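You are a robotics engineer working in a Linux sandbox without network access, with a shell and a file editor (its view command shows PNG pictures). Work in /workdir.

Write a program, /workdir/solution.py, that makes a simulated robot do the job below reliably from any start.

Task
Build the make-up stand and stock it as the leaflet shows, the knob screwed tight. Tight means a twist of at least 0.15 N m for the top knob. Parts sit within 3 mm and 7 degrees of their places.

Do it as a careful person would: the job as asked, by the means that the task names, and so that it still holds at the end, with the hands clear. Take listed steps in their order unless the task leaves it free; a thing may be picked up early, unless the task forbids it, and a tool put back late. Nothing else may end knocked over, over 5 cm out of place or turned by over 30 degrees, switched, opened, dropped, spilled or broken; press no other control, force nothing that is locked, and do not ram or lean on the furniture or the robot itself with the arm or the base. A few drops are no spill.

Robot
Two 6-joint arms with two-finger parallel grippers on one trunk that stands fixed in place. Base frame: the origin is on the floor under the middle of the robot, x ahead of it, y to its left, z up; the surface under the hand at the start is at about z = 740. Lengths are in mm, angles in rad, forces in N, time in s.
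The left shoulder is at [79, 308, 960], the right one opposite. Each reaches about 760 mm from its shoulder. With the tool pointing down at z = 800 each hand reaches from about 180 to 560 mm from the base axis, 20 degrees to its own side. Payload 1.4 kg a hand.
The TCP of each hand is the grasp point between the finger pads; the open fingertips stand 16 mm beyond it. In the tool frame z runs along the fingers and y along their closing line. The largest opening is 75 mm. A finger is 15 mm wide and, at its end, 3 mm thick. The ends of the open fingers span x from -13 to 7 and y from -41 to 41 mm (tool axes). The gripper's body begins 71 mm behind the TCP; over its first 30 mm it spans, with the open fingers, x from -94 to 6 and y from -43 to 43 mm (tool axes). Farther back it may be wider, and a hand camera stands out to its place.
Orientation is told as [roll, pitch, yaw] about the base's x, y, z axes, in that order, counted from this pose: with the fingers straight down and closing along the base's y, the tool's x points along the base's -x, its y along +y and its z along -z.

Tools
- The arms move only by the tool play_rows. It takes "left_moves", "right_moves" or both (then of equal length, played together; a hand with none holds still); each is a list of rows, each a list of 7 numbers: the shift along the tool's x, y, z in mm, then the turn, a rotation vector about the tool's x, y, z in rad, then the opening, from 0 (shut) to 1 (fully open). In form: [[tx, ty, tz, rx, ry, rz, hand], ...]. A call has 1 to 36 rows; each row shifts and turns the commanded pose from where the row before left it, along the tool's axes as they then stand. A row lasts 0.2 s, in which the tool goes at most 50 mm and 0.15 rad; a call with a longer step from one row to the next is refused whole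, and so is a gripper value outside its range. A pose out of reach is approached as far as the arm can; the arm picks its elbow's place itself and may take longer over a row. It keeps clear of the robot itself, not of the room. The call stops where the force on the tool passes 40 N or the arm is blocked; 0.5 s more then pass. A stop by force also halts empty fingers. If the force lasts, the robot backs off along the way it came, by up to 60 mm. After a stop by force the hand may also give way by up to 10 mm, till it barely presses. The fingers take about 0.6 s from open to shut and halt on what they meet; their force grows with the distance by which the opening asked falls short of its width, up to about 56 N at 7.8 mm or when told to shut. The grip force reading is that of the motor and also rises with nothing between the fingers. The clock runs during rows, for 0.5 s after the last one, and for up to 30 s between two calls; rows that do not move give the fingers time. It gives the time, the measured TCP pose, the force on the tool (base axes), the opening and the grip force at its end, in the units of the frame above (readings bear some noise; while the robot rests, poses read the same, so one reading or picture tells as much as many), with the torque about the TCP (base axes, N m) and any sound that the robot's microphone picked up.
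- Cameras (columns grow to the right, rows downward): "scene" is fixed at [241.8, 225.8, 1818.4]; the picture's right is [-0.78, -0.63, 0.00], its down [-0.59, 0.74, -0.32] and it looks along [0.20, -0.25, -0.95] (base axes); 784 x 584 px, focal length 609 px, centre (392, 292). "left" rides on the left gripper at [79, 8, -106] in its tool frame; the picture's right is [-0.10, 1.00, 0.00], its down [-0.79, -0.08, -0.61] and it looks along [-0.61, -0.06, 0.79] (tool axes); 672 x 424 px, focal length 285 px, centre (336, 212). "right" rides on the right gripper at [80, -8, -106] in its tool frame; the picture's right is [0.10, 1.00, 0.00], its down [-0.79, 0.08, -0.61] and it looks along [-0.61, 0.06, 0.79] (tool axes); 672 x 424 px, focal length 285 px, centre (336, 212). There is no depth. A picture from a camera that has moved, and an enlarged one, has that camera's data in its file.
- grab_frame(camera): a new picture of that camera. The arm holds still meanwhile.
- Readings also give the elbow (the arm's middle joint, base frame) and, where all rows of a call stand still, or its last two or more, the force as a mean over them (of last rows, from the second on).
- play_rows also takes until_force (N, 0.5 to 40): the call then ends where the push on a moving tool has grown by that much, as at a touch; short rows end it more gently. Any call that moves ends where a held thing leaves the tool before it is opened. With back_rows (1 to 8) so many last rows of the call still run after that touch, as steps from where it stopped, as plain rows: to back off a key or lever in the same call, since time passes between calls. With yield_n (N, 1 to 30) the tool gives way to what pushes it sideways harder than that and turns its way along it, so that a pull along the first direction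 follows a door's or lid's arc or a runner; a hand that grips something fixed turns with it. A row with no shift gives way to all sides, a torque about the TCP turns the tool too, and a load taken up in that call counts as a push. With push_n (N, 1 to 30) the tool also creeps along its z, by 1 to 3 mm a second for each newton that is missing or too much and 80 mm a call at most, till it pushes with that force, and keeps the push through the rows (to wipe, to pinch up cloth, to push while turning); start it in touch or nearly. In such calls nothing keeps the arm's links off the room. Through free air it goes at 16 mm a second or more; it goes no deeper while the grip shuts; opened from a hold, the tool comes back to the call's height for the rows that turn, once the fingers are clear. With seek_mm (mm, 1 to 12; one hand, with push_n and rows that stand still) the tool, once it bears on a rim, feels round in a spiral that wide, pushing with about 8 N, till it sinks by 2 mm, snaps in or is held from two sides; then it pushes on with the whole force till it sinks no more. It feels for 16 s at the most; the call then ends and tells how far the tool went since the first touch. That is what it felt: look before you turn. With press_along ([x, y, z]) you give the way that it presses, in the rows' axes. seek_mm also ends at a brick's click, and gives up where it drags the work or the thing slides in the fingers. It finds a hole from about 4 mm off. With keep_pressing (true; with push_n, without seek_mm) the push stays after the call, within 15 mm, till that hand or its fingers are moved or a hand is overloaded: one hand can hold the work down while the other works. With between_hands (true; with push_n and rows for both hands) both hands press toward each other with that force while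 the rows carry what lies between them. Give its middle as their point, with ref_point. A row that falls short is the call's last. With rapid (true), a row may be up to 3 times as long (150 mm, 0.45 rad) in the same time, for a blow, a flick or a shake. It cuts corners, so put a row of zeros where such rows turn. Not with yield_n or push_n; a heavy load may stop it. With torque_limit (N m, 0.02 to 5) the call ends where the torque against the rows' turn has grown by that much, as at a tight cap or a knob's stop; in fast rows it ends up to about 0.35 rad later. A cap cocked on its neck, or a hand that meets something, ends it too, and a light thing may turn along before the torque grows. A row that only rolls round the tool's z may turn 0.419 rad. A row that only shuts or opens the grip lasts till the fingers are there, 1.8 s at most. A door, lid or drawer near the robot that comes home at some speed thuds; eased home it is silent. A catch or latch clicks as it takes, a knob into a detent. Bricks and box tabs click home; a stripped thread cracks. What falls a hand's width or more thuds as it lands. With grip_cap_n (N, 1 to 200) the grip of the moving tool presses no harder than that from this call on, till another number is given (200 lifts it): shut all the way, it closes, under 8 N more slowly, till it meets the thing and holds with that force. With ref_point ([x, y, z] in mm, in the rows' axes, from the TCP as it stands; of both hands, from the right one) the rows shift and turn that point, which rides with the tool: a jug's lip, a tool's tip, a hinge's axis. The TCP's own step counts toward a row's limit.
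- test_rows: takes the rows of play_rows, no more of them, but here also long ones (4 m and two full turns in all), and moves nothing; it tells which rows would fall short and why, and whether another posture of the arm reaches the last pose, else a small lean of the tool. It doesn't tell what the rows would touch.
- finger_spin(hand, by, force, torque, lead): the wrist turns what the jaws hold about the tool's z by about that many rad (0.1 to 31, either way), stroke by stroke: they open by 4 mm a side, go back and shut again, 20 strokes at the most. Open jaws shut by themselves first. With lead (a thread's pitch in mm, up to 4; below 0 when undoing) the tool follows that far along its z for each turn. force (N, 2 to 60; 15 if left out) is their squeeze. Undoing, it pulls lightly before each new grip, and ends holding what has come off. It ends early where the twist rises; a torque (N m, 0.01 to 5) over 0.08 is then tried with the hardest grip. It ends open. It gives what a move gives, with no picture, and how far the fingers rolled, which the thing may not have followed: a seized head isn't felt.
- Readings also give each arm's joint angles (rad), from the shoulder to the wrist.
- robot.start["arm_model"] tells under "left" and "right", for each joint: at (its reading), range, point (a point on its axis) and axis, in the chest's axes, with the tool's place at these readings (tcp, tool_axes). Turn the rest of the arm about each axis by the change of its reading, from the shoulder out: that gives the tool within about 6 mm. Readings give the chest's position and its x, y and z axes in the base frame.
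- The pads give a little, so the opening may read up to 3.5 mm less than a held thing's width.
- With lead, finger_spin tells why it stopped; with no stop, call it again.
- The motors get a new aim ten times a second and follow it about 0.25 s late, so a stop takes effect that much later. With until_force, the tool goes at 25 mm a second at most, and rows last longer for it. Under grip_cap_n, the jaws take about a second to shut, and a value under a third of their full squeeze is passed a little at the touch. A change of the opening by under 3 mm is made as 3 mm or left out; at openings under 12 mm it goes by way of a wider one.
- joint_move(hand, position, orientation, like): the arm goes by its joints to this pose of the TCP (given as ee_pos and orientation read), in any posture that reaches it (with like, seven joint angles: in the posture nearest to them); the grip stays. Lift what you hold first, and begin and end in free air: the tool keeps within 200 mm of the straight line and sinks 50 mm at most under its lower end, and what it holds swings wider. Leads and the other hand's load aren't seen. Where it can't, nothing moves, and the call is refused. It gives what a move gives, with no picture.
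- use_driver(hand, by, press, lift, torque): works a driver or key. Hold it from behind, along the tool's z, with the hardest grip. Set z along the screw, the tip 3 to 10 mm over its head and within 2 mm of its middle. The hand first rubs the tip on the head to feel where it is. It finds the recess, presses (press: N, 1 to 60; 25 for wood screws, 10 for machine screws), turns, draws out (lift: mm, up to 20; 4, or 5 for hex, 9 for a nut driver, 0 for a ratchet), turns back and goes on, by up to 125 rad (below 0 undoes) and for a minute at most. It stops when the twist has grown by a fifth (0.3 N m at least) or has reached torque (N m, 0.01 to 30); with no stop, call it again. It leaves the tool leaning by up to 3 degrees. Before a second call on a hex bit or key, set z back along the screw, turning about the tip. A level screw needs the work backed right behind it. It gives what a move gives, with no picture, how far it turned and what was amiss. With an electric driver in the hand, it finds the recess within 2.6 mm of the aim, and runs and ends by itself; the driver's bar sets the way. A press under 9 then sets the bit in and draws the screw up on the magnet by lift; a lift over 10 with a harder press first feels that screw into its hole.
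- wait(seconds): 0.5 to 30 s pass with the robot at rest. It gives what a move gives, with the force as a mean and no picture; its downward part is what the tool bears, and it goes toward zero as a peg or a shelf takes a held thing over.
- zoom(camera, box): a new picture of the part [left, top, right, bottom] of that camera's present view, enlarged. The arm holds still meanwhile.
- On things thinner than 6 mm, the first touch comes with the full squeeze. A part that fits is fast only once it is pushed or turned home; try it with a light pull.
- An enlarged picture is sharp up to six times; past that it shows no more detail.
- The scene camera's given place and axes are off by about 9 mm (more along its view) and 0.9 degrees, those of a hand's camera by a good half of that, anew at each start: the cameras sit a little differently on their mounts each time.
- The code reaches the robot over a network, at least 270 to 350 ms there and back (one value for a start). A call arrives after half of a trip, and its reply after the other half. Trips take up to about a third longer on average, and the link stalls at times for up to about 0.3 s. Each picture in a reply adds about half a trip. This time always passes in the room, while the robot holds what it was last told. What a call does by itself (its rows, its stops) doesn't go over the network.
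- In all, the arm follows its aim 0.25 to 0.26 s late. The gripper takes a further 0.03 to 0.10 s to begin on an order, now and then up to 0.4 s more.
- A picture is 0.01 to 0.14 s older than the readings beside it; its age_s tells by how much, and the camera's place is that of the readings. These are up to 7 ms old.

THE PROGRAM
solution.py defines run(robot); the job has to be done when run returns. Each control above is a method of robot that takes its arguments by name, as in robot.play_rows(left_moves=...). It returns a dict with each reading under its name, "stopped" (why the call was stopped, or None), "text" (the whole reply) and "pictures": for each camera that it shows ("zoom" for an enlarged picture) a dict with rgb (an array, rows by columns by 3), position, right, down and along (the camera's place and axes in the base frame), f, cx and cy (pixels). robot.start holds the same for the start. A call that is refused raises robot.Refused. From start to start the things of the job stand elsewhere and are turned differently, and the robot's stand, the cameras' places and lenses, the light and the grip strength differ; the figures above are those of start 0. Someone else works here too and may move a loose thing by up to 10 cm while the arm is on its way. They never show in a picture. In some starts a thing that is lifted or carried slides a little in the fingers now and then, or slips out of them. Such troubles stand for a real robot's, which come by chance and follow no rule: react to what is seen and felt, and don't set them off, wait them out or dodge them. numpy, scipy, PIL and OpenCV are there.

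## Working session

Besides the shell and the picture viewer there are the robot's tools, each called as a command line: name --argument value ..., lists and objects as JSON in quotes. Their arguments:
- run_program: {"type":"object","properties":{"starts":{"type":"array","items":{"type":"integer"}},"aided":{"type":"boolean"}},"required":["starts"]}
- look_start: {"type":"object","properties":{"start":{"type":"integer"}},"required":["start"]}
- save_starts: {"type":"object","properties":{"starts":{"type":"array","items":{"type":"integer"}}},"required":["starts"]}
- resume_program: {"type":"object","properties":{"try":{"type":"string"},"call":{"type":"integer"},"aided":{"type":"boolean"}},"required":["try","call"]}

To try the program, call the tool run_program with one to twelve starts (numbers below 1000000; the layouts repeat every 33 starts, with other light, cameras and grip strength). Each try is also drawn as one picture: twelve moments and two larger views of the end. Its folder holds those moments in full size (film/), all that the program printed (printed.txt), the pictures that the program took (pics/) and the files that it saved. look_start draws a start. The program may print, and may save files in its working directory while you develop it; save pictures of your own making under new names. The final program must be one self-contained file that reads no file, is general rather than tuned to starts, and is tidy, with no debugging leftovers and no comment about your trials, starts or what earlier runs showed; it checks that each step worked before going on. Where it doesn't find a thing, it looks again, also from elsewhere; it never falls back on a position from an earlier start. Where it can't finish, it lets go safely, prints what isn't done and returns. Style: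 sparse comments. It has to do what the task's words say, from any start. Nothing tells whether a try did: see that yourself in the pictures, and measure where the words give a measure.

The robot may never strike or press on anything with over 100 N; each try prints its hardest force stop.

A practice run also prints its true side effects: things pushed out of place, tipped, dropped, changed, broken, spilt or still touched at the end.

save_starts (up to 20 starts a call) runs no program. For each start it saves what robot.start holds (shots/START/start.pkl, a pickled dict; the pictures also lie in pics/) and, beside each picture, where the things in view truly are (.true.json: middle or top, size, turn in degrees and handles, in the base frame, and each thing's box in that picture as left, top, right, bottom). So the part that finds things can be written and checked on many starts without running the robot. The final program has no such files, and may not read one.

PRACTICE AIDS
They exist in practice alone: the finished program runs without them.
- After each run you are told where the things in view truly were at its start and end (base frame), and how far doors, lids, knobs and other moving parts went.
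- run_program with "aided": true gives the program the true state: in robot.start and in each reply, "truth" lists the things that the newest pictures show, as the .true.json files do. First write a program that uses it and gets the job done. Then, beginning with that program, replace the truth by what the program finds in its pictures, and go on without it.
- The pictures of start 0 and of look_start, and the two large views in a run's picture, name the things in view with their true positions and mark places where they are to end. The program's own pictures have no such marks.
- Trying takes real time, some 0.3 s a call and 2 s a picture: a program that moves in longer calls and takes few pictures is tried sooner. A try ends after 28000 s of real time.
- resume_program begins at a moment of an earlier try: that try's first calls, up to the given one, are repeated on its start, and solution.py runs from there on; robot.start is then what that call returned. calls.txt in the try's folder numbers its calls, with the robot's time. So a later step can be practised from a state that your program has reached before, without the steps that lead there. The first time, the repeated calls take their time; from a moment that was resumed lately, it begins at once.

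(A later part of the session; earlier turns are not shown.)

```bash
cd /workdir; cat src/plan.py
```

```text
from contextlib import contextmanager

from world import *

# T is the tool's pose in the thing's frame; the fingers open by spare on each side, and by half of it to let go.
Grasp = namedtuple("Grasp", "T width spare merit")
Move = namedtuple("Move", "score thing seat hand grasp pick")

ROOMY = 40.0
BACK = 50.0
SHORT_BACK = 36.0
LIFT = 28.0
HOVER = 15.0
EASY = 24.0
TIPPED = pose(ry(7 * DEG), (-1.9, 0, 4.2))
FIRST_TURN = np.array([-12, -24, -36, -48]) * DEG


class Seat:
    """A place at T in the parent, or on the table. A thing enters from mouth above it, maybe tipped, and ends at rest in it."""

    def __init__(self, parent, T, mouth, tipped=False, rest=np.eye(4)):
        self.parent, self.T, self.mouth, self.tipped, self.rest = parent, T, mouth, tipped, rest

    def pose(self):
        return self.parent.pose() @ self.T if self.parent else self.T


def leaning(at, width, spare, leans, yaw=0.0, merit=0.0, short=0.0):
    return [Grasp(backed(pose(tool_axes(yaw, lean * DEG), at), short), width, spare, merit - (lean / 25) ** 2) for lean in leans]


def round_grasps(z, width, spare, tip):
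    """The last ones hold with the fingertips alone, to reach farthest."""
    return (leaning(z * UP, width, spare, (0, 15, 25, 34, 42, 49))
            + leaning(tip * UP, width, spare, (50, 54, 57), merit=-5, short=9)
            + leaning(tip * UP, width, spare, (60, 64, 68), merit=-9, short=9))


def lying_grasps(at, width, spare, depth, leans, yaw=0.0):
    """For a thing on its side; the fingertips go down by depth past its middle."""
    shorts = [max(16 + (4.6 * abs(np.cos(lean * DEG)) - depth) / abs(np.sin(lean * DEG)), 0) for lean in leans]
    return [leaning(at, width, spare, [lean], yaw, short=short)[0]._replace(merit=-5) for lean, short in zip(leans, shorts)]


def tipped_grasps(head, foot, length, depth):
    """By the head, to stand a round thing up or turn it; by the foot, if it is upside down; and from end to end."""
    ends = [backed(pose(np.array([[0, 0, 1], [s, 0, 0], [0, s, 0]]), length / 2 * UP), short)
            for s in (-1, 1) for short in (max(20.6 - 1.41 * depth, 0), 11)]
    return (lying_grasps(head[0] * UP, head[1], 7, depth, (-42, -48, -55, -70, -90, 50, 56, 63, 90, 110, 126, 138))
            + lying_grasps(foot[0] * UP, foot[1], 7, depth, (-127, 138))
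            + [Grasp(T, length, min((75 - length) / 2, 7), -9) for T in ends])


def backed(T, way):
    return T @ pose(None, np.multiply.outer(way, -UP))


GRASPS = {
    "jar": round_grasps(33, 39, 7, 31),
    "varnish": round_grasps(57, 16.4, 8, 55),
    "lipstick": round_grasps(60, 20, 8, 56),
    "knob": round_grasps(28, 28, 7, 25),
    "small tier": leaning(23.5 * UP, 28, 6, (0, 15, 25, 35, 42, 48))
    + [g for a in (-30, 30) for g in leaning(23.5 * UP, 38, 5, (40, 48), a * DEG, -12)],
    "large tier": [g for a in (-21 * DEG, 21 * DEG) for side in (-1, 1)
                   for g in leaning(rz(a) @ (86, 0, 23), 4, 6, (0, 15, 25, 33, 40), a + side * QUARTER)],
    "panel": [g for x in (-14, 0, 14) for g in leaning((x, 0, 63), 5, 7, (0, 15, 22, 28, 34, 40, 50), merit=-abs(x) / 20)]
    + leaning(66 * UP, 69, 3, (15, 25, 33, 40, 47), QUARTER),
    "base": leaning(111 * UP, 12, 6, (10, 22, 32, 42)),
}

# More grasps, for things that have fallen.
RESCUES = {
    "jar": tipped_grasps((31, 39), (7, 38.6), 38, 15),
    "varnish": tipped_grasps((55, 16.4), (10, 26.6), 68, 10),
    "lipstick": tipped_grasps((57, 20), (12, 20), 72, 7.5),
    "knob": tipped_grasps((24, 28), (6, 21.4), 30, 11),
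    "panel": lying_grasps(66 * UP, 69, 3, 1.9, (-40, -47, -54, -70, -90, 50, 56, 63, 90), QUARTER)
    + leaning(66 * UP, 69, 3, (-30, -15, 0), QUARTER, -3)
    + [g._replace(merit=-5) for x, leans in ((-22, (35, 55, 63)), (0, (-35, -18)), (22, (-35, -52, -60)))
       for g in leaning((x, 0, 63), 5, 7, leans)],
}


def grasps(kind):
    return GRASPS[kind] + RESCUES.get(kind, [])


def seats(world, kind):
    def four(parent, radius, first, mouth):
        return [Seat(world.one(parent), pose(rz(first + k * QUARTER)) @ pose(None, (radius, 0, 4)), mouth, kind == "panel")
                for k in range(4)]

    if kind in ("large tier", "small tier", "knob"):
        z = {"large tier": 14, "small tier": 94, "knob": 120}[kind]
        return [Seat(world.one("base"), pose(None, z * UP), 132 - z)]
    return four(*{"panel": ("large tier", 48.5, 0, 16.5), "jar": ("large tier", 56, QUARTER / 2, 5),
                  "varnish": ("small tier", 53, 0, 13.5), "lipstick": ("small tier", 53, QUARTER / 2, 13.5)}[kind])


def turns(shape):
    """The turns after which a shape is the same."""
    T = pose(rz(np.arange(0, 2 * np.pi - 0.01, shape.period or 12 * DEG)))
    return np.vstack([T, T @ pose(rx(np.pi), 76 * UP)]) if shape is SHAPES["panel"] else T


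def between(q0, q1, step=0.03):
    return np.linspace(q0, q1, int(np.abs(q1 - q0).max() / step) + 2)


def glide(A, B, count):
    """Poses on the level from A to B."""
    t = np.linspace(0, 1, count)
    return pose(rz(t * wrap(heading(B) - heading(A))) @ A[:3, :3], A[:3, 3] + np.outer(t, B[:3, 3] - A[:3, 3]))


def travel(T):
    """The way between successive poses, with a turn counted by the sweep of the hand."""
    x = offset(T[:-1], T[1:])
    return np.maximum(norm(x[:, :3]), 320 * norm(x[:, 3:]))


HAND_BALLS = np.array([(0, 0, -10, 35), (-25, 0, -80, 62), (-70, 0, -82, 48), (10, 0, -135, 52), (87, 0, -115, 27)], float)
# Ways out of a place: straight up by so much, then to a point (outward, sideways, up).
DETOURS = [[(0, (-pull, 0, h)) for h in (20, 50, 100, 150, 200) for pull in (0, 0.35 * h + 10, h + 50)] + [(100, (-70, 0, 130))],
           [(rise, (out, side, rise + h)) for rise in (0, 30, 60, 90, 110) for out in (20, -40, -120) for side in (-80, 0, 80)
            for h in (10, 70)]]
TRUNK = Shape()
TRUNK.box((20, 0, 838), (145, 425, 52))
TRUNK.tube(60, 800, 1900, at=(-40, 0))
for side in SIDE:
    TRUNK.tube(72, 880, 1000, at=shoulder(side)[:2])


def worth_of(score):
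    return score + np.where(score > EASY, 100, 50)


def pairings(worth, seat_count):
    """Each way to give the things seats, as keys of worth."""
    things = list({thing: 0 for thing, _ in worth})
    return [[pair for pair in zip(things, order) if pair in worth]
            for order in permutations(range(max(seat_count, len(things))), len(things))]


@contextmanager
def supposing(things, **values):
    """Gives things other attributes for a while, to see what would come of it."""
    before = [(thing, {key: getattr(thing, key) for key in values}) for thing in things]
    for thing, _ in before:
        vars(thing).update(values)
    try:
        yield
    finally:
        for thing, old in before:
            vars(thing).update(old)


class Planner:
    """Chooses grasps and ways that are in reach and touch nothing."""

    def __init__(self, world):
        self.world, self.ground, self.failed, self.daring = world, None, [], 0

    def trunk_room(self, pts, radii):
        """The trunk is drawn generously; when nothing else is left, daring takes some mm off it."""
        near = np.minimum(TRUNK.distance(pts.reshape(-1, 3)).reshape(pts.shape[:-1]), 700 - np.abs(pts[..., 1]))
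        return (near - radii).min(-1) + self.daring

    def reach(self, name, stations):
        """Scores rows of poses by how easily the arm takes all of them."""
        q, margin = solve(name, stations)
        margin, twist = margin.min(0), (q[0, ..., 4] - QUARTER) ** 2 + 0.6 * q[0, ..., 5] ** 2
        free = self.trunk_room(apply(stations[[0, -2]], HAND_BALLS[:, :3]), HAND_BALLS[:, 3]).min(0) > 4
        return q, np.where(free & (margin > 0.025), 20 - 0.3 / np.maximum(margin, 0.025) - twist, -np.inf)

    def gaps(self, pts, radii, skip):
        """Clearance of balls, given for several postures, from the things and the table, which fingertips may graze."""
        gaps = pts[..., 2] - TABLE - np.where(radii > 0, radii, -2)
        centres = pts.mean(1)
        span = norm(pts - centres[:, None]).max() + radii.max() + ROOMY
        for t in self.world.things:
            if t not in skip and not t.lost:
                rows = np.flatnonzero(norm(centres - t.middle()) < t.size() + span)
                i, k = np.nonzero(((pts[rows] - t.middle()) ** 2).sum(-1) < (t.size() + radii + ROOMY) ** 2)
                if len(i):
                    i = rows[i]
                    gaps[i, k] = np.minimum(gaps[i, k], t.shape.distance(apply(inv(t.pose()), pts[i, k])) - radii[k])
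        return np.minimum(gaps.min(1), ROOMY)

    def hand_room(self, T, gap, skip, load=None):
        grip = gripper_balls(gap) if load is None else np.vstack([gripper_balls(gap), np.c_[load, np.zeros(len(load))]])
        return self.gaps(apply(T, grip[:, :3]), grip[:, 3] + np.clip(-grip[:, 2] / 25 - 0.6, 0, 2), skip)

    def room(self, name, q, gap, skip=(), load=None):
        """Clearance of the arm, and of the points that it carries, at each posture."""
        frames = forward(name, q)
        pts, radii = link_balls(frames)
        return np.min([self.hand_room(frames[-1], gap, skip, load), self.gaps(pts[:, 9:], radii[9:] + 4, skip),
                       self.trunk_room(pts[:, 9:], radii[9:]),
                       self.trunk_room(apply(frames[-1], HAND_BALLS[:, :3]), HAND_BALLS[:, 3])], 0)

    def rate(self, name, T, lifts, gap, width, skip):
        """Scores grasp poses by the reach and the clearance on the way back along the fingers and straight up.

        Without a hand's name only the gripper's clearance counts."""
        stations = np.array([backed(T, b) for b in (0, 14, 30, BACK)] + [raised(T, h) for h in lifts])
        q, score = self.reach(name, stations) if name else (None, np.zeros(len(T)))
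        clear = np.where(score > -np.inf, ROOMY, 0.0)
        for k, S in enumerate(stations):
            ok, opening = clear > 1.5, gap if k < 4 else width
            if ok.any():
                room = self.room(name, q[k, ok], opening, skip) if name and k == 0 else self.hand_room(S[ok], opening, skip)
                clear[ok] = np.minimum(clear[ok], room)
        return np.where(clear > 1.5, score - 14 / np.maximum(clear, 1.5), -np.inf)

    def picks(self, thing, name, grasp):
        T = thing.pose() @ turns(thing.shape) @ grasp.T
        return T, self.rate(name, T, (LIFT,), grasp.width + 2 * grasp.spare, grasp.width, [thing])

    def places(self, thing, name, grasp, seat, skip=()):
        T = seat.pose() @ seat.rest @ turns(thing.shape) @ grasp.T
        lifts = np.r_[np.arange(12, seat.mouth + 6, 25), seat.mouth + HOVER]
        score = self.rate(name, T, lifts, grasp.width + grasp.spare, grasp.width, [thing, *skip])
        if seat.tipped:
            entry = seat.pose() @ TIPPED @ turns(thing.shape) @ grasp.T
            score = np.minimum(score, self.rate(name, entry, lifts, grasp.width, grasp.width, [thing, *skip])) - 3
        if thing.kind == "knob" and seat.parent:
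            score = np.min([np.roll(score, k) for k in range(len(FIRST_TURN) + 1)], 0) - 4
        if seat.parent and not self.daring and not self.in_view(T[0], seat):
            score[:] = -np.inf
        return T, score

    def in_view(self, T, seat):
        """Whether a hand's camera at T looks at a seat from above."""
        return (T @ self.world.hands["left"].eye.T)[2, 3] > seat.pose()[2, 3]

    def opening(self, T, thing, grasp):
        """How far the fingers can open to let go at T."""
        stations = backed(T, np.array([0, 14, 30.0]))
        gaps = [min(round(grasp.width + k * grasp.spare), 75) for k in (1, 1.5, 2, 3)]
        return max(gaps, key=lambda gap: min((gap - grasp.width) / 2, self.hand_room(stations, gap, [thing]).min() + 1.5))

    def sweep(self, knob, name, grasp):
        """The headings, in clockwise order, through which a hand can turn the knob on its stud."""
        place = knob.pose()[:3, 3]
        out = place - shoulder(name)
        angles = np.arctan2(out[1], out[0]) + np.arange(100, -101, -5) * DEG
        T = pose(rz(angles), place) @ grasp.T
        q, margin = solve(name, np.array([T, backed(T, SHORT_BACK)]))
        ok = np.r_[False, (margin.min(0) > 0.1) & (self.room(name, q[0], grasp.width + 24, [knob]) > 7), False]
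        return max((angles[a:b] for a, b in np.flatnonzero(np.diff(ok)).reshape(-1, 2)), key=len, default=angles[:0])

    def options(self, things):
        """For each hand and grasp, the things that it can take, with the best score and pose."""
        found = {}
        for thing in things:
            for name in SIDE:
                for k, grasp in enumerate(grasps(thing.kind) if thing.astray() else GRASPS[thing.kind]):
                    T, score = self.picks(thing, name, grasp)
                    merit = grasp.merit - 5 * sum(m.thing is thing and m.hand == name and m.grasp is grasp for m in self.failed)
                    if score.max() > -np.inf:
                        found.setdefault((name, k), []).append((thing, score.max() + merit, T[score.argmax()]))
        return found

    def moves(self, options, free):
        """The best pairing of things with seats, as far as it can be done now."""
        best = {}
        for (name, k), takes in options.items():
            grasp = grasps(takes[0][0].kind)[k]
            for n, seat in enumerate(free):
                ease = self.places(takes[0][0], name, grasp, seat)[1].max()
                for thing, score, T in takes:
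                    if score + ease > best.get((thing, n), (-np.inf,))[0]:
                        best[thing, n] = Move(score + ease, thing, seat, name, grasp, T)
        return max(([best[pair] for pair in way] for way in pairings(best, len(free))),
                   key=lambda moves: sum(worth_of(m.score) for m in moves))

    def best_move(self, options, places):
        return max((m for place in places for m in self.moves(options, [place])), key=lambda m: m.score, default=None)

    def mark_ground(self):
        """The table is known to reach as far as the middles of the things on it; their sides may overhang."""
        self.ground = cv2.convexHull(np.float32([t.middle()[:2] for t in self.world.things if t.kind != "leaflet"]))

    def spots(self, inset, step):
        grid = np.mgrid[260:700:step, -520:521:step, TABLE:TABLE + 1].reshape(3, -1).T
        return grid[[cv2.pointPolygonTest(self.ground, (x, y), True) > inset for x, y, _ in grid]]

    def openness(self, pts, skip):
        """How far points on the table are from the things, on the level."""
        room = [t.shape.distance(apply(inv(t.pose()), pts + 9 * UP)) if t.kind in ("leaflet", "rack", "panel") or t.astray()
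                else norm((pts - t.middle())[:, :2]) - t.shape.bounds[0] for t in self.world.things if t not in skip and not t.lost]
        return np.min(room, 0)

    def stand_parts(self):
        return [t for t in self.world.things if t.rides(self.world.one("base"))]

    def stand_places(self, headings):
        """Poses to which the stand can be carried on the level, turned by these angles."""
        W, parts = self.world.one("base").pose(), self.stand_parts()
        here = W[:3, 3]
        need = min(self.openness(here[None], parts)[0] - 1, max(t.shape.bounds[0] for t in parts) + 14)
        spots = [here] + [p for p in self.spots(42, 25) if 20 < norm(p - here) < 190 and abs(p[1]) < 130
                          and self.openness(np.linspace(here, p, 8), parts).min() > need
                          and self.openness(p[None], parts)[0] > 100]
        return np.array([pose(rz(heading(W) + a), p) for p in spots for a in headings])

    def carry_stand(self, goals, helps, tries):
        """A move by the post, while that is bare, to the first of the goals that helps."""
        base, parts = self.world.one("base"), self.stand_parts()
        handles = [(name, grasp, T, score + grasp.merit) for name in SIDE for grasp in GRASPS["base"]
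                   for T, score in zip(*self.picks(base, name, grasp)) if score > -np.inf]
        for goal in goals:
            if self.world.one("small tier").seat or not tries:
                return None
            steps = glide(base.T, goal, 6) @ inv(base.T)
            rated = [(score + self.reach(name, raised(steps @ T, 15)[::-1, None])[1][0], name, grasp, T)
                     for name, grasp, T, score in handles]
            score, name, grasp, T = max(rated, key=lambda r: r[0], default=(-np.inf,) * 4)
            if score > 20 and self.room(name, solve(name, steps @ T)[0], 24, parts).min() > 10:
                tries -= 1
                with supposing([base], T=goal):
                    if helps():
                        return Move(score, base, Seat(None, goal, 0), name, grasp, T)

    def stand_move(self, options, free, least):
        """A shift and turn of the stand after which most of the things can be put in."""
        if self.world.one("small tier").seat or not options:
            return None
        W, goals, worth = self.world.one("base").pose(), self.stand_places(np.arange(-90, 91, 15) * DEG), {}
        loose = [t for t in self.world.things if t not in self.stand_parts()]
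        for (name, k), takes in options.items():
            for n, seat in enumerate(free):
                T, score = self.places(takes[0][0], None, grasps(takes[0][0].kind)[k], seat, loose)
                ok = score > -np.inf
                if ok.any():
                    T = (goals @ inv(W))[:, None] @ T[ok][::1 + ok.sum() // 8]
                    ease = self.reach(name, np.array([T, raised(T, seat.mouth + HOVER + 12)]))[1].max(1) + score.max()
                    for thing, take, _ in takes:
                        worth[thing, n] = np.maximum(worth.get((thing, n), 0), worth_of(ease + take))
        value = np.max([sum((worth[pair] for pair in way), np.zeros(len(goals))) for way in pairings(worth, len(free))], 0)
        shift, turn = norm(goals[:, :3, 3] - W[:3, 3]), np.abs(wrap(heading(goals) - heading(W)))
        value -= shift / 80 + turn + norm(goals[:, :2, 3] - (400, 0)) / 25
        return self.carry_stand([goals[g] for g in np.argsort(-value) if value[g] >= 30],
                                lambda: any(m.score > least for m in self.moves(options, free)), 9)

    def stops(self, thing):
        """Free places where a thing can stand for a while."""
        if thing.kind == "panel":
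            rack = self.world.one("rack")
            return [Seat(rack, slot, 14) for k, slot in enumerate(RACK_SLOTS) if k not in self.world.racked()]
        spots = self.spots(0.6 * thing.shape.bounds[0] + 12, 30)
        clear = self.openness(spots, [thing]) - thing.shape.bounds[0]
        found = []
        for name in SIDE:
            far = norm((spots - shoulder(name))[:, :2])
            ranks = np.argsort(np.abs(far - 440) + np.abs(spots[:, 1]) / 2 - 2 * np.minimum(clear, 60))
            found += [Seat(None, pose(rz(heading(thing.pose())), spots[k]), 0) for k in ranks[clear[ranks] > 18][:8]]
        return found

    def beds(self, thing):
        """Free places, well apart, where a thing can lie on its side, turned every way."""
        R = ry(78 * DEG if thing.kind == "knob" else QUARTER) @ rz(QUARTER * (thing.kind == "panel"))
        rest = pose(R, (-thing.shape.bounds[1] / 2, 0, -(thing.shape.points @ R[2]).min()))
        spots, found = self.spots(40, 30), []
        clear = self.openness(spots, [thing])
        for name in SIDE:
            out = spots - shoulder(name)
            rank = np.where(clear > thing.size() + 20, np.abs(norm(out[:, :2]) - 350) - np.minimum(clear, 130), np.inf)
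            for _ in range(5):
                if np.isfinite(rank).any():
                    k = rank.argmin()
                    rank[norm(spots - spots[k]) < 65] = np.inf
                    headings = np.arctan2(out[k, 1], out[k, 0]) + np.arange(8) * QUARTER / 2
                    found += [Seat(None, pose(rz(a), spots[k]), 0, rest=rest) for a in headings]
        return found

    def relay(self, options, rating, least):
        """Puts a thing down where the rating of its options is higher than least."""
        best = None
        for thing in {t: 0 for takes in options.values() for t, _, _ in takes}:
            mine = {key: [take for take in takes if take[0] is thing] for key, takes in options.items()}
            for stop in self.stops(thing):
                for there in self.moves({key: takes for key, takes in mine.items() if takes}, [stop]):
                    with supposing([thing], parent=stop.parent, T=stop.T):
                        onward = rating(self.options([thing]))
                    if onward > least:
                        best, least = there, onward + 1
            if best:
                return best

    def rescue(self, thing, free):
        """The next move for a fallen thing: into a seat, else upright to a stop, else one that leads there."""
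        options, stops = self.options([thing]), self.stops(thing)
        stops = stops[::1 + len(stops) // 6]
        seated, stood = self.best_move(options, free), self.best_move(options, stops)
        if seated or stood:
            return seated if not stood or seated and seated.score > stood.score - 6 else stood
        move = self.stand_move(options, free, -np.inf)
        if move or thing.kind not in RESCUES:
            return move
        useful = {(name, k) for name in SIDE for k, grasp in enumerate(grasps(thing.kind))
                  if any(self.places(thing, name, grasp, seat)[1].max() > -np.inf for seat in stops + free)}
        beds = {}
        for bed in self.beds(thing):
            with supposing([thing], parent=None, T=bed.T @ bed.rest):
                beds[bed] = {key: takes[0][1] for key, takes in self.options([thing]).items()}
        for _ in range(3):
            onward = {bed: max(scores[key] for key in useful & set(scores)) for bed, scores in beds.items() if useful & set(scores)}
            moves = [move for bed in onward for move in self.moves(options, [bed])]
            if moves:
                return max(moves, key=lambda m: m.score + onward[m.seat])
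            useful = useful.union(*(beds[bed] for bed in onward))
        return self.unblock(thing, lambda: useful & set(self.options([thing])))

    def small_things(self):
        """Those that stand loose on the table."""
        return [t for t in self.world.things if t.kind in RESCUES and not (t.parent or t.lost or t.astray())]

    def set_aside(self, thing, helps):
        """A move to a stop at which a thing is no longer in the way."""
        def good(stop):
            with supposing([thing], T=stop.T):
                return helps()

        return self.best_move(self.options([thing]), list(filter(good, self.stops(thing))))

    def stand_aside(self, thing, helps):
        """A short move of the stand away from a thing."""
        if helps():
            return None
        goals, here = self.stand_places([0.0])[1:, :3, 3], self.world.one("base").T
        rank = norm(goals - here[:3, 3]) / 2 + norm(goals[:, :2] - (400, 0)) / 2 - np.minimum(norm(goals - thing.middle()), 260)
        return self.carry_stand(pose(rz(heading(here)), goals[np.argsort(rank)]), helps, 30)

    def unblock(self, thing, takable):
        """A move that takes away a neighbour which keeps the hands from a thing."""
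        def takable_without(others):
            with supposing(others, lost=True):
                return takable()

        near = sorted((t for t in self.small_things() if t is not thing), key=lambda t: norm(t.middle() - thing.middle()))[:6]
        last = next((k for k in range(len(near)) if takable_without(near[:k + 1])), None)
        if last is None:
            return self.stand_aside(thing, lambda: takable_without(near))
        return self.set_aside(near[last], lambda: takable_without(near[:last])) or self.stand_aside(thing, takable)

    def make_room(self, tier, seat):
        """Before the large tier, things under its rim are set aside; before the small one, the stand must leave all in reach."""
        def beyond_rim():
            return norm((thing.middle() - seat.pose()[:3, 3])[:2]) - tier.shape.bounds[0] - thing.shape.bounds[0]

        def takable():
            with supposing([tier], parent=seat.parent, T=seat.T), supposing(set(self.small_things()) - {thing}, lost=True):
                return any(takes[0][1] > 0 for takes in self.options([thing]).values())

        for thing in self.small_things():
            if tier.kind == "large tier":
                move = beyond_rim() < 1.5 and self.set_aside(thing, lambda: beyond_rim() > 40)
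            else:
                move = self.stand_aside(thing, takable)
            if move:
                return move

    def next_move(self, things, free):
        """The move to make next: into a seat if that is easy, else one that makes it so."""
        def seating(options):
            return max((m.score for m in self.moves(options, free)), default=-np.inf)

        def by_faces(options):
            return max((takes[0][1] for (_, k), takes in options.items() if grasps("panel")[k].width < 60), default=-np.inf)

        for move in (self.rescue(thing, free) for thing in things if thing.astray()):
            if move:
                return move
        things = [thing for thing in things if not thing.astray()]
        if not things:
            return None
        move = "tier" in things[0].kind and self.make_room(things[0], free[0])
        if move:
            return move
        options = self.options(things)
        if not options:
            return next(filter(None, (self.unblock(thing, lambda: self.options([thing])) for thing in things)), None)
        moves = self.moves(options, free)
        easy = [m for m in moves if m.score > EASY]
        if easy:
            return min(easy, key=lambda m: m.score)
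        best = max(moves, key=lambda m: m.score, default=None)
        least = best.score + 4 if best else -np.inf
        move = self.stand_move(options, free, least)
        if things[0].kind == "panel":
            return move or best or self.relay(options, by_faces, by_faces(options) + 1)
        return move or self.relay(options, seating, least) or best

    def cost(self, name, q, gap, skip, load, floor):
        clear = self.room(name, q, gap, skip, load)
        if clear.min() < floor:
            return np.inf
        T = forward(name, q)[-1]
        lowest = apply(T, np.vstack([16 * UP, load]))[..., 2].min(1)
        risk = (np.maximum(ROOMY - clear, 0) / (np.maximum(clear, 0) + 4)) ** 2 + np.clip((TABLE + 90 - lowest) / 20, 0, 1.5)
        return travel(T) @ (1 + risk[1:])

    def route(self, name, q0, q1, gap, skip, load):
        """Postures from q0 to q1: straight to a high point, by the joints to another, and straight down; or None."""
        for corners in DETOURS:
            way = self.route_over(name, q0, q1, gap, skip, load, corners)
            if way is not None:
                return way

    def route_over(self, name, q0, q1, gap, skip, load, corners):
        ends = self.room(name, np.array([q0, q1]), gap, skip, load)
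        legs = []
        for q, room in zip((q0, q1), ends):
            T = forward(name, q)[-1]
            legs.append([(0.0, q[None])])
            for rise, shift in corners:
                bends = [np.zeros(3), rise * UP, rz(-SIDE[name] * q[0]) @ shift]
                lines = [np.linspace(a, b, int(np.ceil(norm(b - a) / 12)) + 1)[1:] for a, b in zip(bends, bends[1:])]
                leg, margin = solve(name, pose(None, np.vstack([bends[0]] + lines)) @ T)
                if margin[1:].min() > min(0.02, margin[0]):
                    legs[-1].append((self.cost(name, leg, gap, skip, load, min(4.0, room - 1)), leg))
        pairs = [(c0 + c1, travel(forward(name, between(a[-1], b[-1], 0.2))[-1]).sum(), a, b)
                 for c0, a in legs[0] for c1, b in legs[1] if c0 + c1 < np.inf]
        best, way = np.inf, None
        for both, length, a, b in sorted(pairs, key=lambda p: p[0] + p[1]):
            if both + length >= best:
                break
            total = both + self.cost(name, between(a[-1], b[-1], 0.04), gap, skip, load, min(6.0, ends.min() - 1))
            if total < best:
                best, way = total, np.vstack([a[:-1], between(a[-1], b[-1]), b[-2::-1][:len(b) - 1]])
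        return way
```

```bash
cd /workdir; cat src/job.py
```

```text
from collections import Counter
from itertools import islice

from arm import *

ORDER = ["large tier", "panel", "jar", "small tier", "knob", "varnish", "lipstick"]
TOLERANCE = {"jar": 1.5, "varnish": 1.4, "lipstick": 1.0, "knob": 1.1, "panel": 1.3}
NUDGED = np.array([0.6, 0.6, 0, 0, 0, 0.006])
SLIP = np.array([0.8, 0.2, 0.8, 0.008, 0.03, 0.008])
KNOB_GAP = 52


class DeadEnd(Trouble):
    pass


class Fitting:
    """Brings a held thing down into a seat, and watches both with the hand's camera."""

    def __init__(self, job, arm, thing, seat, rest):
        self.job, self.world, self.arm, self.thing, self.seat, self.rest = job, job.world, arm, thing, seat, rest
        self.bias = TIPPED if seat.tipped else pose()

    def aim(self, height, x=0.0, y=0.0, turn=0.0):
        return self.seat.pose() @ pose(rz(turn), (x, y, height)) @ self.bias @ self.rest @ inv(self.thing.T)

    def miss(self):
        return offset(self.seat.pose(), self.thing.pose() @ inv(self.bias @ self.rest))

    def height(self, x=0.0):
        miss = self.miss()
        return miss[2] - x * miss[4]

    def off_line(self):
        """Sideways miss, tilt and, where it matters, the turn, in mm."""
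        x, shape = self.miss(), self.thing.shape
        return max(norm(x[:2]), abs(x[5]) * 35 if shape.period else 0, norm(x[3:5]) * 25)

    def look(self, whole=False):
        thing, parent = self.thing, self.seat.parent
        if not self.job.holds(self.arm):
            raise Trouble("it slipped out")
        around = np.vstack([apply(thing.pose(), thing.shape.skin * 1.15), apply(self.seat.pose(), CUBE * (40, 40, 12))])
        view = self.world.picture(self.arm.name, None if whole else around)
        if parent and parent.kind == "rack":
            parent.loosen(4 * NUDGED)
        near = [t for t in self.world.things if parent and t.rides(parent.root()) and t.shape.bounds[0] > 60]
        seen = self.world.look(view, None if whole else [thing] + near)
        self.job.say("look", thing in seen, any(t in seen for t in near), self.miss()[:3], np.degrees(self.miss()[3:]))
        if parent and parent.shape.rough and parent.missed > 2:
            raise Trouble("the stand is not where it was")

    def look_again(self):
        """After a touch both may have moved a little."""
        self.thing.loosen(SLIP, inv(self.thing.T))
        if self.seat.parent:
            self.seat.parent.root().loosen(NUDGED)
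        self.look()

    def line_up(self, top):
        """The joints stick, so each correction is made by coming down anew."""
        for k, more in enumerate((0, 0, 0, 0.1, 0.2, 0.4, 0.7, 1.2)):
            tolerance = more + (TOLERANCE.get(self.thing.kind, 0.8) if self.seat.parent else 4)
            self.arm.trim(1.0 if k < 2 else 0.55)
            self.arm.slide(self.aim(top + 14), self.aim(top + 5), pace=5, still=2)
            if self.off_line() < tolerance + 0.7 or k == 1:
                self.look()
                if self.off_line() < tolerance and self.height() > top + 1:
                    return

    def sink(self, height, lag, free, *shift, corner=0.0):
        """Goes down till the thing, or a corner of it, is below a height; False if it is held up."""
        for extra in (1, 3.5, 6.5) if self.thing.kind == "panel" else (3, 6.5):
            self.arm.slide(self.aim(height - lag - extra, *shift), pace=3, still=1)
            self.look_again()
            if self.height(corner) < height:
                return True
            if self.arm.push > free + 4:
                break
        return False

    def stir(self, height):
        """Feels about for the opening in widening circles."""
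        a = np.linspace(0, 5 * np.pi, 26)
        turn = 3 * DEG * np.sin(1.7 * a) * bool(self.thing.shape.period)
        self.arm.slide(*(self.aim(height, r * np.cos(b), r * np.sin(b), t) for r, b, t in zip(1.5 + a / 5, a, turn)),
                       self.aim(height), pace=14)

    def wedge(self, lag, free):
        """A tipped panel has its outer corner in. Pushed against the rim, its inner one clears the hub."""
        shift = np.zeros(2)
        for turn in np.array([0, 0, 1, -1]) * DEG:
            shift += np.clip(4.5 - self.miss()[0], 1, 4.5), -0.5 * self.miss()[1]
            self.arm.sidestep(self.aim(9.7, *shift, turn), lag)
            self.job.say("wedge", shift, self.miss()[:3])
            if self.sink(5.3, lag, free, *shift, turn, corner=-34.5):
                return True
            if self.height() > self.seat.mouth - 3 or self.miss()[0] > 6 or shift[0] > 10:
                break
        return False

    def enter(self, top):
        """A panel that is held up is tried a little to either side, a tier a little turned; other things feel about."""
        panel, bias, turned = self.thing.kind == "panel", self.bias, 0
        for attempt, side in enumerate((0, 0, 1, -1, 2, -2)):
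            self.bias = pose(None, (0, 1.2 * side * panel, 0)) @ bias
            if "tier" in self.thing.kind and top < self.seat.mouth:
                self.world.turn_post((side - turned) * 7 * DEG)
                turned = side
            self.line_up(top)
            lag, free, past = np.clip(self.height() - top - 5, -3, 3), self.arm.push, max(top - 5, 2)
            inside = self.sink(past, lag, free)
            if not inside and not panel and (attempt or self.thing.shape.period):
                self.job.say("blocked")
                self.stir(top - 4 - lag)
                self.look_again()
                inside = self.height() < past + 2.5 and self.sink(past, lag, free)
            self.bias = bias
            if inside and (not self.seat.tipped or self.wedge(lag, free)):
                return
            self.job.say("again")
            self.arm.slide(self.aim(top + 14), self.aim(top + 7), pace=5, still=1)
        self.world.turn_post(-turned * 7 * DEG)
        raise Trouble("it does not go in")

    def thread(self):
        """Sets the knob on its stud and turns it till the thread has it."""
        for attempt in range(4):
            self.line_up(self.seat.mouth)
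            low = 6 - np.clip(self.height() - self.seat.mouth - 5, -3, 3)
            self.arm.slide(self.aim(low + 1), pace=3, still=1)
            if attempt:
                self.stir(low + 1)
            self.arm.slide(*(self.aim(low, turn=a) for a in FIRST_TURN), pace=14, still=1)
            self.look_again()
            if self.height() < 9.7:
                return
            self.job.say("blocked")
            self.arm.slide(*(self.aim(low + 3, turn=a) for a in FIRST_TURN[::-1]), self.aim(low + 3), pace=14)
            self.arm.slide(self.aim(self.seat.mouth + 14), self.aim(self.seat.mouth + 7), pace=5, still=1)
        raise Trouble("it does not go on")

    def lower(self):
        """A tier held by its rim jams when it tips toward the hand, so it is tipped slightly away."""
        free, step, jams = self.arm.push, 10, 0
        reach = (self.rest @ inv(self.thing.T))[:3, 3] * (1, 1, 0)
        self.bias = pose(expm(np.cross(reach, UP) / 86 * 0.8 * DEG * (norm(reach) > 60)))
        while self.height() > 13:
            height = max(self.height() - step, 7)
            self.arm.slide(self.aim(height), pace=3)
            step = 16
            if self.height() > 50 or self.arm.push > free + 3:
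                self.look_again()
            if self.height() > min(height + 6, height + step - 2) or self.arm.push > free + 6:
                step, jams = 8, jams + 1
                self.job.say("jam")
                if jams > 5:
                    raise Trouble("it sticks")
                for _ in range(2):
                    self.arm.slide(self.aim(self.height() + 3), pace=3, still=1)
                    self.look_again()
        self.bias = pose()
        for height in (-1.5, -4):
            if self.height() > 1 and self.arm.push < free + 5:
                self.arm.slide(self.aim(height), pace=3, still=1)
        if self.height() > 3:
            self.look_again()
        if self.height() > 6:
            raise Trouble("it does not go down")


class Screwing:
    """Turns the knob in strokes. It is tight when it drags the whole stand round, which takes about 0.3 N m."""

    def __init__(self, job):
        self.job, self.world = job, job.world
        self.knob, self.tier, self.base = (job.world.one(kind) for kind in ("knob", "small tier", "base"))
        choices = [(job.plan.sweep(self.knob, name, grasp), name, grasp) for name in SIDE for grasp in GRASPS["knob"]]
        self.angles, name, self.grasp = max(choices, key=lambda c: min(len(c[0]), 37) + 4 * c[2].merit - 99 * (len(c[0]) < 8))
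        if len(self.angles) < 8:
            raise Trouble("no hand can turn the knob")
        self.arm, self.pace = job.arms[name], 42 + 6 * max(self.grasp.merit, -3)

    def height(self):
        return self.knob.within(self.base)[0][2, 3] - 120

    def aim(self, angle, down=0.0):
        return pose(rz(angle), apply(self.base.pose(), (120 + self.height() - down) * UP)) @ self.grasp.T

    def look(self, turn):
        """Gives the angle by which the stand has gone round clockwise."""
        before = heading(self.base.pose())
        self.base.loosen((1.5, 1.5, 0, 0, 0, turn))
        self.knob.loosen((0.1, 0.1, 0.6, 0, 0, 0))
        view = self.world.picture(self.arm.name, apply(self.tier.pose(), CUBE * (70, 70, 30) + 30 * UP))
        self.world.look(view, [self.tier, self.knob])
        self.job.say("knob h %.2f" % self.height(), self.base.pose()[:2, 3], "%.1f" % np.degrees(heading(self.base.pose())), "twist", self.arm.twist)
        return wrap(before - heading(self.base.pose()), QUARTER)

    def stroke(self):
        """Near the end it goes in short parts. True if the stand came along."""
        arm, angles, dragged = self.arm, self.angles, 0.0
        arm.trim(0.4)
        arm.slide(self.aim(angles[0]), still=1)
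        arm.grip(0)
        if not 24 < arm.hand.gap < 32:
            raise Trouble("the grip on the knob is amiss")
        if self.height() > 2.6:
            arm.slide(*(self.aim(a, 1) for a in angles[::2]), pace=self.pace)
            return False
        for part in np.array_split(angles, len(angles) // 5):
            arm.slide(*(self.aim(a, 1.5) for a in part), pace=self.pace)
            if arm.twist > 0.17 or dragged > 4 * DEG:
                dragged += self.look(0.2)
            if dragged > 14 * DEG or arm.twist > 0.65 and self.height() < 1.6:
                return True
        return False

    def run(self):
        arm, job, heights = self.arm, self.job, []
        job.go(arm, backed(self.aim(self.angles[0]), SHORT_BACK), KNOB_GAP)
        self.world.look(self.world.picture(arm.name))
        arm.trim()
        arm.slide(self.aim(self.angles[0]), pace=8, still=2)
        self.look(0.01)
        while len(heights) < 16 or self.height() < heights[-16] - 0.8:
            job.mark()
            heights.append(self.height())
            if self.knob.missed > 1:
                self.world.lose(self.knob)
                raise Trouble("the knob is gone")
            tight = self.stroke()
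            arm.grip(KNOB_GAP)
            if not tight:
                arm.slide(*(self.aim(a) for a in self.angles[::-2]), pace=self.pace + 5, still=2)
                tight = abs(self.look(0.25)) > 20 * DEG
            if tight:
                arm.withdraw(backed(arm.pose(), SHORT_BACK), 9)
                arm.synced = False
                self.look(0.05)
                if self.height() < 3:
                    return
                break
        raise Trouble("the knob does not go down")


class Job:
    def __init__(self, robot):
        self.world = World(robot)
        self.plan = Planner(self.world)
        self.arms = {name: Arm(self.world, name) for name in SIDE}
        self.rests = {name: self.resting_places(name) for name in SIDE}
        self.busy, self.seats, self.examined, self.tight = set(SIDE), {}, [], False

    def say(self, *words):
        pass

    def mark(self):
        pass

    def resting_places(self, name):
        """Poses beside the table, first those that hide least of it from the fixed camera."""
        eye, s = self.world.eyes["scene"].pose()[:3, 3], SIDE[name]
        rays = np.mgrid[300:760:50, -500:501:50, 770:771].reshape(3, -1).T - eye
        rays /= norm(rays)[:, None]

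        def hidden(T):
            pts, radii = link_balls(forward(name, solve(name, T)[0]))
            along = rays @ (pts - eye).T
            return (((pts - eye) ** 2).sum(1) - along ** 2 < (radii + 10) ** 2).any(1).sum()

        return sorted((pose(tool_axes(s * a, 0), shoulder(name) + rz(s * a) @ (r, 0, 30))
                       for r in (230, 280) for a in np.array([45, 65, 85, 105]) * DEG if r * np.sin(a) < 265), key=hidden)

    def held(self, arm):
        return [t for t in self.world.things if t.rides(arm.hand.tool)]

    def holds(self, arm):
        return bool(self.held(arm)) and arm.hand.gap > max(arm.grasp.width - 12, 1.5)

    def load(self, arm):
        return np.vstack([np.zeros((0, 3))] + [apply(t.within(arm.hand.tool)[0], t.shape.skin) for t in self.held(arm)])

    def go(self, arm, T, gap=None, short=False):
        """Takes the hand through free air to T, with the other one out of the way."""
        for name in self.busy - {arm.name}:
            self.park(self.arms[name])
        self.busy.add(arm.name)
        arm.sync()
        arm.lead = np.zeros(6)
        self.fly(arm, T, gap, short)

    def fly(self, arm, T, gap=None, short=False):
        """With short, it stops before the way gets narrow."""
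        held, load = self.held(arm), self.load(arm)
        widest = round(max(arm.hand.gap, gap or 0))
        goal, margin = solve(arm.name, T)
        way = self.plan.route(arm.name, solve(arm.name, arm.pose())[0], goal, widest, held, load) if margin > -0.06 else None
        if way is None:
            raise Trouble("no free way")
        clear = self.plan.room(arm.name, way, widest, held, load)
        end = max(np.flatnonzero(clear > 14), default=0) + 1 if short else len(way)
        arm.gap = arm.gap if gap is None else float(np.clip(gap, 0, 75))
        if end > 1:
            arm.follow(way[:end], clear[:end])

    def park(self, arm):
        if arm.name in self.busy:
            arm.sync()
            self.fly(arm, self.rests[arm.name][0])
            self.busy.discard(arm.name)

    def overlook(self, name, point, height, gap=12, side=0.0):
        """Brings the hand's camera this high above a point, to look at it from behind or from a side; False if it can't."""
        arm, out = self.arms[name], rz(side) @ (point - shoulder(name)) * (1, 1, 0)
        for lean in np.array([15, 28, 40, 50]) * DEG:
            T = pose(tool_axes(np.arctan2(out[1], out[0]), lean))
            eye = point + height * (UP - np.tan(lean + 0.38) * out / norm(out))
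            T[:3, 3] = eye - (T @ arm.hand.eye.T)[:3, 3]
            q, margin = solve(name, T)
            if margin > 0.1 and self.plan.room(name, q[None], gap)[0] > 35:
< truncated lines 322-382 >
...    thing.constrain(seat.parent, goals[k], (0.5, 0.5, 0.4 + up / 2, 0.01, 0.01, 0.03 if thing.shape.period else 8))
        thing.seat = seat if seat in self.seats[thing.kind] else None
        return True

    def glance(self, arm, thing):
        around = apply(thing.pose(), thing.shape.skin * 1.2) + np.resize(CUBE, (100, 3)) * 12
        return self.world.look(self.world.picture(arm.name, around), [thing])

    def scan(self):
        for arm in self.arms.values():
            self.park(arm)
        self.world.scan_table()

    def search(self, everywhere=True):
        """Looks for what is missing with the hands' cameras: where it was last, then all over the table."""
        places, self.examined = [(*t.middle()[:2], TABLE) for t in self.world.things if t.lost], []
        for point in places + [(x, y, TABLE) for y in (380, 100, -100, -380) for x in (420, 600) if everywhere]:
            if set(self.world.missing()) - {"leaflet"}:
                self.visit(point)

    def survey(self):
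        """Finds the things; each arm then looks at some of them, which tells how it truly stands."""
        world = self.world
        self.scan()
        for name, kind in (("right", "small tier"), ("left", "large tier")):
            for kind, y, height in ((kind, 220 * SIDE[name], 300), ("base", 0, 190)):
                point = world.one(kind).middle() if world.all(kind) else (520, y, TABLE)
                if self.inspect(name, point, height) and kind == "base" and world.all(kind):
                    self.glance(self.arms[name], world.one(kind))
        self.search()
        if not all(world.all(kind) for kind in ("base", "large tier", "small tier", "rack")):
            raise Trouble("parts of the stand are not to be found")
        self.plan.mark_ground()
        self.seats = {kind: seats(world, kind) for kind in ORDER}

    def take(self, move):
        world, arm, thing, grasp = self.world, self.arms[move.hand], move.thing, move.grasp
        hold, gap = inv(thing.pose()) @ move.pick, grasp.width + 2 * grasp.spare

        def aim(back):
            return backed(thing.pose() @ hold, back)

        self.go(arm, aim(BACK), gap)
        seen = world.look(world.picture(arm.name))
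        self.say("seen", thing in seen, offset(move.pick, aim(0))[:3])
        if thing.missed and not self.glance(arm, thing) and thing.root() not in seen:
            world.lose(thing.root())
            raise Trouble("it is gone")
        if thing.missed > 2:
            world.lose(thing)
            raise Trouble("it is gone")
        if norm(offset(move.pick, aim(0)) * (1, 1, 1, 90, 90, 90 if thing.shape.period else 0)) > 15 \
                or self.plan.hand_room(aim(np.array([0, 14, 30.0])), gap, [thing]).min() < 0:
            return False
        arm.trim()
        arm.slide(aim(30), pace=8, still=1)
        self.glance(arm, thing)
        if norm(arm.pose()[:3, 3] - aim(30)[:3, 3]) > 15:
            raise Trouble("it has moved")
        arm.trim()
        arm.slide(aim(0), pace=8, still=1)
        for _ in range(3):
            miss = offset(aim(0), arm.pose())
            self.say("at grasp", miss[:3], np.degrees(miss[3:]))
            if norm(miss * (0.8, 1.3, 0.8, 40, 20, 30 if thing.shape.period else 0)) < 2.4:
                break
            arm.trim(0.8)
            arm.slide(aim(11), aim(0), pace=6, still=2)
        before = offset(hold, inv(thing.pose()) @ arm.pose())
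        if norm(before[:3]) > 7:
            raise Trouble("the fingers are held up")
        arm.grip(0)
        self.say("gap", arm.hand.gap, "of", grasp.width)
        if not max(grasp.width - 4, 1.5) < arm.hand.gap < grasp.width + 3:
            arm.grip(gap)
            raise Trouble("the grip is amiss")
        thing.reset(arm.hand.tool, inv(nudge(hold, before * (1, 0, 1, 0, 1, 0))), np.zeros(6))
        thing.loosen((1.2, 0.5, 1.2, 0.02, 0.025, 0.02), inv(thing.T))
        thing.seat, arm.grasp = None, grasp._replace(T=hold)
        arm.withdraw(raised(arm.pose(), LIFT), 7)
        if thing.kind != "base":
            self.glance(arm, thing)
        return True

    def put(self, arm, thing, seat):
        grasp = arm.grasp._replace(T=inv(thing.T))
        score = self.plan.places(thing, arm.name, grasp, seat)[1]
        if score.max() == -np.inf:
            score = self.plan.places(thing, arm.name, arm.grasp, seat)[1]
        if score.max() == -np.inf:
            raise Trouble("there is no room for the hand")
        fittings = [Fitting(self, arm, thing, seat, seat.rest @ turn) for turn in turns(thing.shape)]
        on_post = [f for f in fittings if "tier" in thing.kind and seat.parent and f.off_line() < 8 and f.height() < seat.mouth]
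        fitting = on_post[0] if on_post else fittings[score.argmax()]
        if not on_post:
            self.bring(fitting)
        try:
            self.fit(fitting)
        except Trouble:
            if self.holds(arm):
                arm.lead = np.zeros(6)
                arm.slide(raised(arm.pose(), max(seat.mouth + 2 * HOVER - fitting.height(), HOVER)), pace=4)
            raise
        self.let_go(arm, thing, seat)
        self.say("put", fitting.miss()[:3], np.degrees(fitting.miss()[3:]))
        self.confirm(thing, seat)

    def confirm(self, thing, seat):
        """Checks that a thing is where it was put; in doubt, from other sides."""
        def there():
            return not thing.missed and (not seat.parent or self.claim(thing, seat))

        if seat.parent and not (thing.sure > 0.62 and there()):
            for name in self.circle(thing.middle(), (0.8, -0.8, 0)):
                view = self.world.picture(name, thing.root().middle() + CUBE * (thing.root().size() + 15))
                thing.seat = None
                thing.loosen((2, 1, 3, 0.02, 0.07, 0.02), pose(None, thing.shape.bounds[1] / 2 * UP))
                self.world.look(view, [t for t in self.world.things if t.rides(thing.root())])
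                self.say("confirm", "%.2f" % thing.sure, offset(seat.pose(), thing.pose())[:3])
                if thing.sure > 0.62 and there():
                    break
        if thing.root() is not thing and (thing.root().missed or thing.root().lost):
            thing.seat = seat if seat in self.seats[thing.kind] else None
        elif thing.missed:
            self.world.lose(thing)
        elif not there():
            thing.attach(None)
            thing.seat = None

    def review(self):
        """Looks after things that are no longer seen in their seats, as long as they can be got at."""
        exposed = ("varnish", "lipstick") if self.done("small tier") else ("panel", "jar")
        base = self.world.one("base")
        for thing in self.world.things:
            if thing.kind in exposed and thing.seat and thing.missed > 1 and not (base.missed or base.lost):
                self.say("review", thing.kind)
                self.confirm(thing, thing.seat)

    def bring(self, fitting):
        """A panel comes down as far from the post as reach and room allow."""
        def possible(out):
            room = self.plan.hand_room(fitting.aim(height, out)[None], round(arm.hand.gap), [thing], self.load(arm))[0]
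            return room > 7 and solve(arm.name, fitting.aim(height + 15, out))[1] > 0.02

        arm, thing, seat, height = fitting.arm, fitting.thing, fitting.seat, fitting.seat.mouth + HOVER
        if "tier" in thing.kind and seat.parent:
            self.peek(arm, fitting)
        out = next((x for x in (14, 10, 6, 3) if seat.tipped and possible(x)), 0)
        self.go(arm, fitting.aim(height, out), short=True)
        thing.loosen(SLIP, inv(thing.T))
        fitting.look(whole=True)
        if norm(fitting.miss()[:3] - (out, 0, height)) > 12:
            arm.trim()
            self.fly(arm, fitting.aim(height, out))

    def fit(self, fitting):
        kind, seat = fitting.thing.kind, fitting.seat
        if not seat.parent:
            fitting.line_up(0)
        elif kind == "knob":
            return fitting.thread()
        else:
            for top in (seat.mouth, seat.mouth - 15) if "tier" in kind else (seat.mouth,):
                if fitting.height() > top - 12:
                    fitting.enter(top)
        fitting.lower()

    def peek(self, arm, fitting):
        """A tier will hide the stand, so the camera first looks past its rim."""
        tier, base, best = fitting.thing, fitting.seat.parent, []
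        hover = fitting.aim(fitting.seat.mouth + HOVER + 15)
        shown = base if tier.kind == "large tier" else self.world.one("large tier")
        for T in pose(None, rz(np.arange(12) * np.pi / 6) @ (115, 0, 0)) @ hover:
            (q, margin), V = solve(arm.name, T), inv(T @ arm.hand.eye.T)
            if margin > 0.05 and self.plan.room(arm.name, q[None], round(arm.hand.gap), [tier], self.load(arm))[0] > 20:
                edges = seen_edges(self.world.lenses[arm.name], shown.shape, V @ shown.pose(), [(tier.shape, V @ T @ tier.T, 3)])
                best.append((len(edges) - norm(T[:3, 3] - arm.pose()[:3, 3]) / 5, T))
        if best:
            self.go(arm, max(best, key=lambda b: b[0])[1])
            fitting.look(whole=True)

    def let_go(self, arm, thing, seat):
        thing.attach(seat.parent)
        arm.grip(self.plan.opening(arm.pose(), thing, arm.grasp))
        arm.withdraw(backed(arm.pose(), BACK), 9)
        thing.loosen((1, 1, 1.2, 0.02, 0.02, 0.02))
        if seat.parent:
            thing.root().loosen(2 * NUDGED)
        else:
            self.world.ground(thing)
        self.world.look(self.world.picture(arm.name), [t for t in self.world.things if t.rides(thing.root())])

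    def shift_stand(self, arm, base, seat):
        """Carries the stand by its post, just clear of the table."""
        start = raised(base.pose(), TABLE - base.pose()[2, 3])
        steps = glide(pose(rz(heading(start)), start[:3, 3]), seat.T, 8) @ inv(base.T)
        arm.trim()
        arm.slide(*raised(steps, 12), pace=12, still=1)
        arm.trim()
        arm.slide(raised(steps[-1], -1), pace=4)
        arm.lead = np.zeros(6)
        arm.slide(arm.pose(), pace=5, still=1)
        self.let_go(arm, base, seat)

    def set_down(self, arm):
        """Frees the hand: at a clear place if it can, else right where it is."""
        thing = self.held(arm)[0].root()
        stops = [] if thing.kind == "base" else self.plan.stops(thing) + self.plan.beds(thing) * (thing.kind in RESCUES)
        for stop in sorted(stops, key=lambda s: 20 * tilt(s.rest) - self.plan.places(thing, arm.name, arm.grasp, s)[1].max())[:2]:
            with suppress(Trouble):
                if self.holds(arm):
                    self.put(arm, thing, stop)
        if self.holds(arm):
            free = arm.push
            while apply(thing.pose(), thing.shape.skin)[:, 2].min() > TABLE + 1 and arm.push < free + 6 and self.holds(arm):
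                arm.slide(raised(arm.pose(), -4), pace=4, still=1)
            self.let_go(arm, thing, Seat(None, thing.pose(), 0))

    def free_hands(self):
        for arm in (self.arms[name] for name in sorted(self.busy)):
            with suppress(Trouble):
                if self.holds(arm):
                    self.set_down(arm)
            with suppress(Trouble):
                for thing in self.held(arm)[:1]:
                    self.world.lose(thing.root())
                gap = round(min(arm.hand.gap + 8, 75))
                if self.plan.hand_room(arm.pose()[None], gap, ())[0] < 15:
                    arm.grip(gap)
                    arm.withdraw(backed(arm.pose(), 40), 8)
                self.world.look(self.world.picture(arm.name))

    def recover(self):
        """Gets the hands free and clear after a mishap, and looks what has become of the things."""
        self.free_hands()
        with suppress(Trouble):
            self.search(False)
        with suppress(Trouble):
            self.scan()

    def step(self, kind):
        """Makes one move toward getting the things of a kind into their seats."""
        world = self.world
        world.watch_table()
        if any(t.missed > 1 and t.parent is None for t in world.things):
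            self.scan()
        things = [t for t in world.all(kind) if t.seat is None and not t.lost]
        if not things or any(t.lost for t in world.things):
            self.search()
            things = [t for t in world.all(kind) if t.seat is None and not t.lost]
        if world.one("base").lost:
            raise DeadEnd("the stand is not to be found")
        for daring in (0, 10, 20):
            self.plan.daring = daring
            move = things and self.plan.next_move(things, self.free_seats(kind))
            if move:
                break
        else:
            for thing in things:
                self.visit(thing.middle())
            raise DeadEnd("it is out of reach" if things else "it is not to be found")
        self.say("MOVE", move.thing.kind, move.thing.pose()[:2, 3], move.hand, "lean %.0f" % np.degrees(np.pi - tilt(move.grasp.T)),
                 "score %.0f" % move.score, "to", move.seat.pose()[:3, 3])
        self.plan.failed.append(move)
        if self.take(move):
            (self.shift_stand if move.thing.kind == "base" else self.put)(self.arms[move.hand], move.thing, move.seat)
        self.plan.failed.pop()

    def free_seats(self, kind):
        return [s for s in self.seats[kind] if all(t.seat is not s for t in self.world.things)]

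    def done(self, kind):
        return bool(self.seats) and not self.free_seats(kind) and (self.tight or kind != "knob")

    def undone(self):
        return [kind for kind in ORDER if not self.done(kind)]

    def build(self):
        """Works on the first step of the leaflet that is not done, till all are."""
        tries, troubles = Counter(), Counter()
        if not self.seats:
            self.survey()
        while self.undone():
            kind = self.undone()[0]
            tries[kind] += 1
            if tries[kind] > 14 + 4 * len(self.seats[kind]):
                raise Trouble(f"{kind}: it does not stay in its seat")
            self.mark()
            try:
                if self.free_seats(kind):
                    self.step(kind)
                else:
                    Screwing(self).run()
                    self.tight = True
            except Exception as trouble:
                self.say("TROUBLE", trouble)
                print(f"Setback with the {kind}: {str(trouble).split(';')[0]}")
                self.recover()
                troubles[kind] += 3 if isinstance(trouble, DeadEnd) else 1
                if troubles[kind] > 7:
                    raise Trouble(f"{kind}: {trouble}")
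            with suppress(Trouble):
                self.review()

    def finish(self):
        for arm in self.arms.values():
            with suppress(Trouble):
                self.park(arm)
        undone = ", ".join(self.undone())
        print("Not done: " + undone if undone else "The stand is built and stocked, and its knob is tight.")
```

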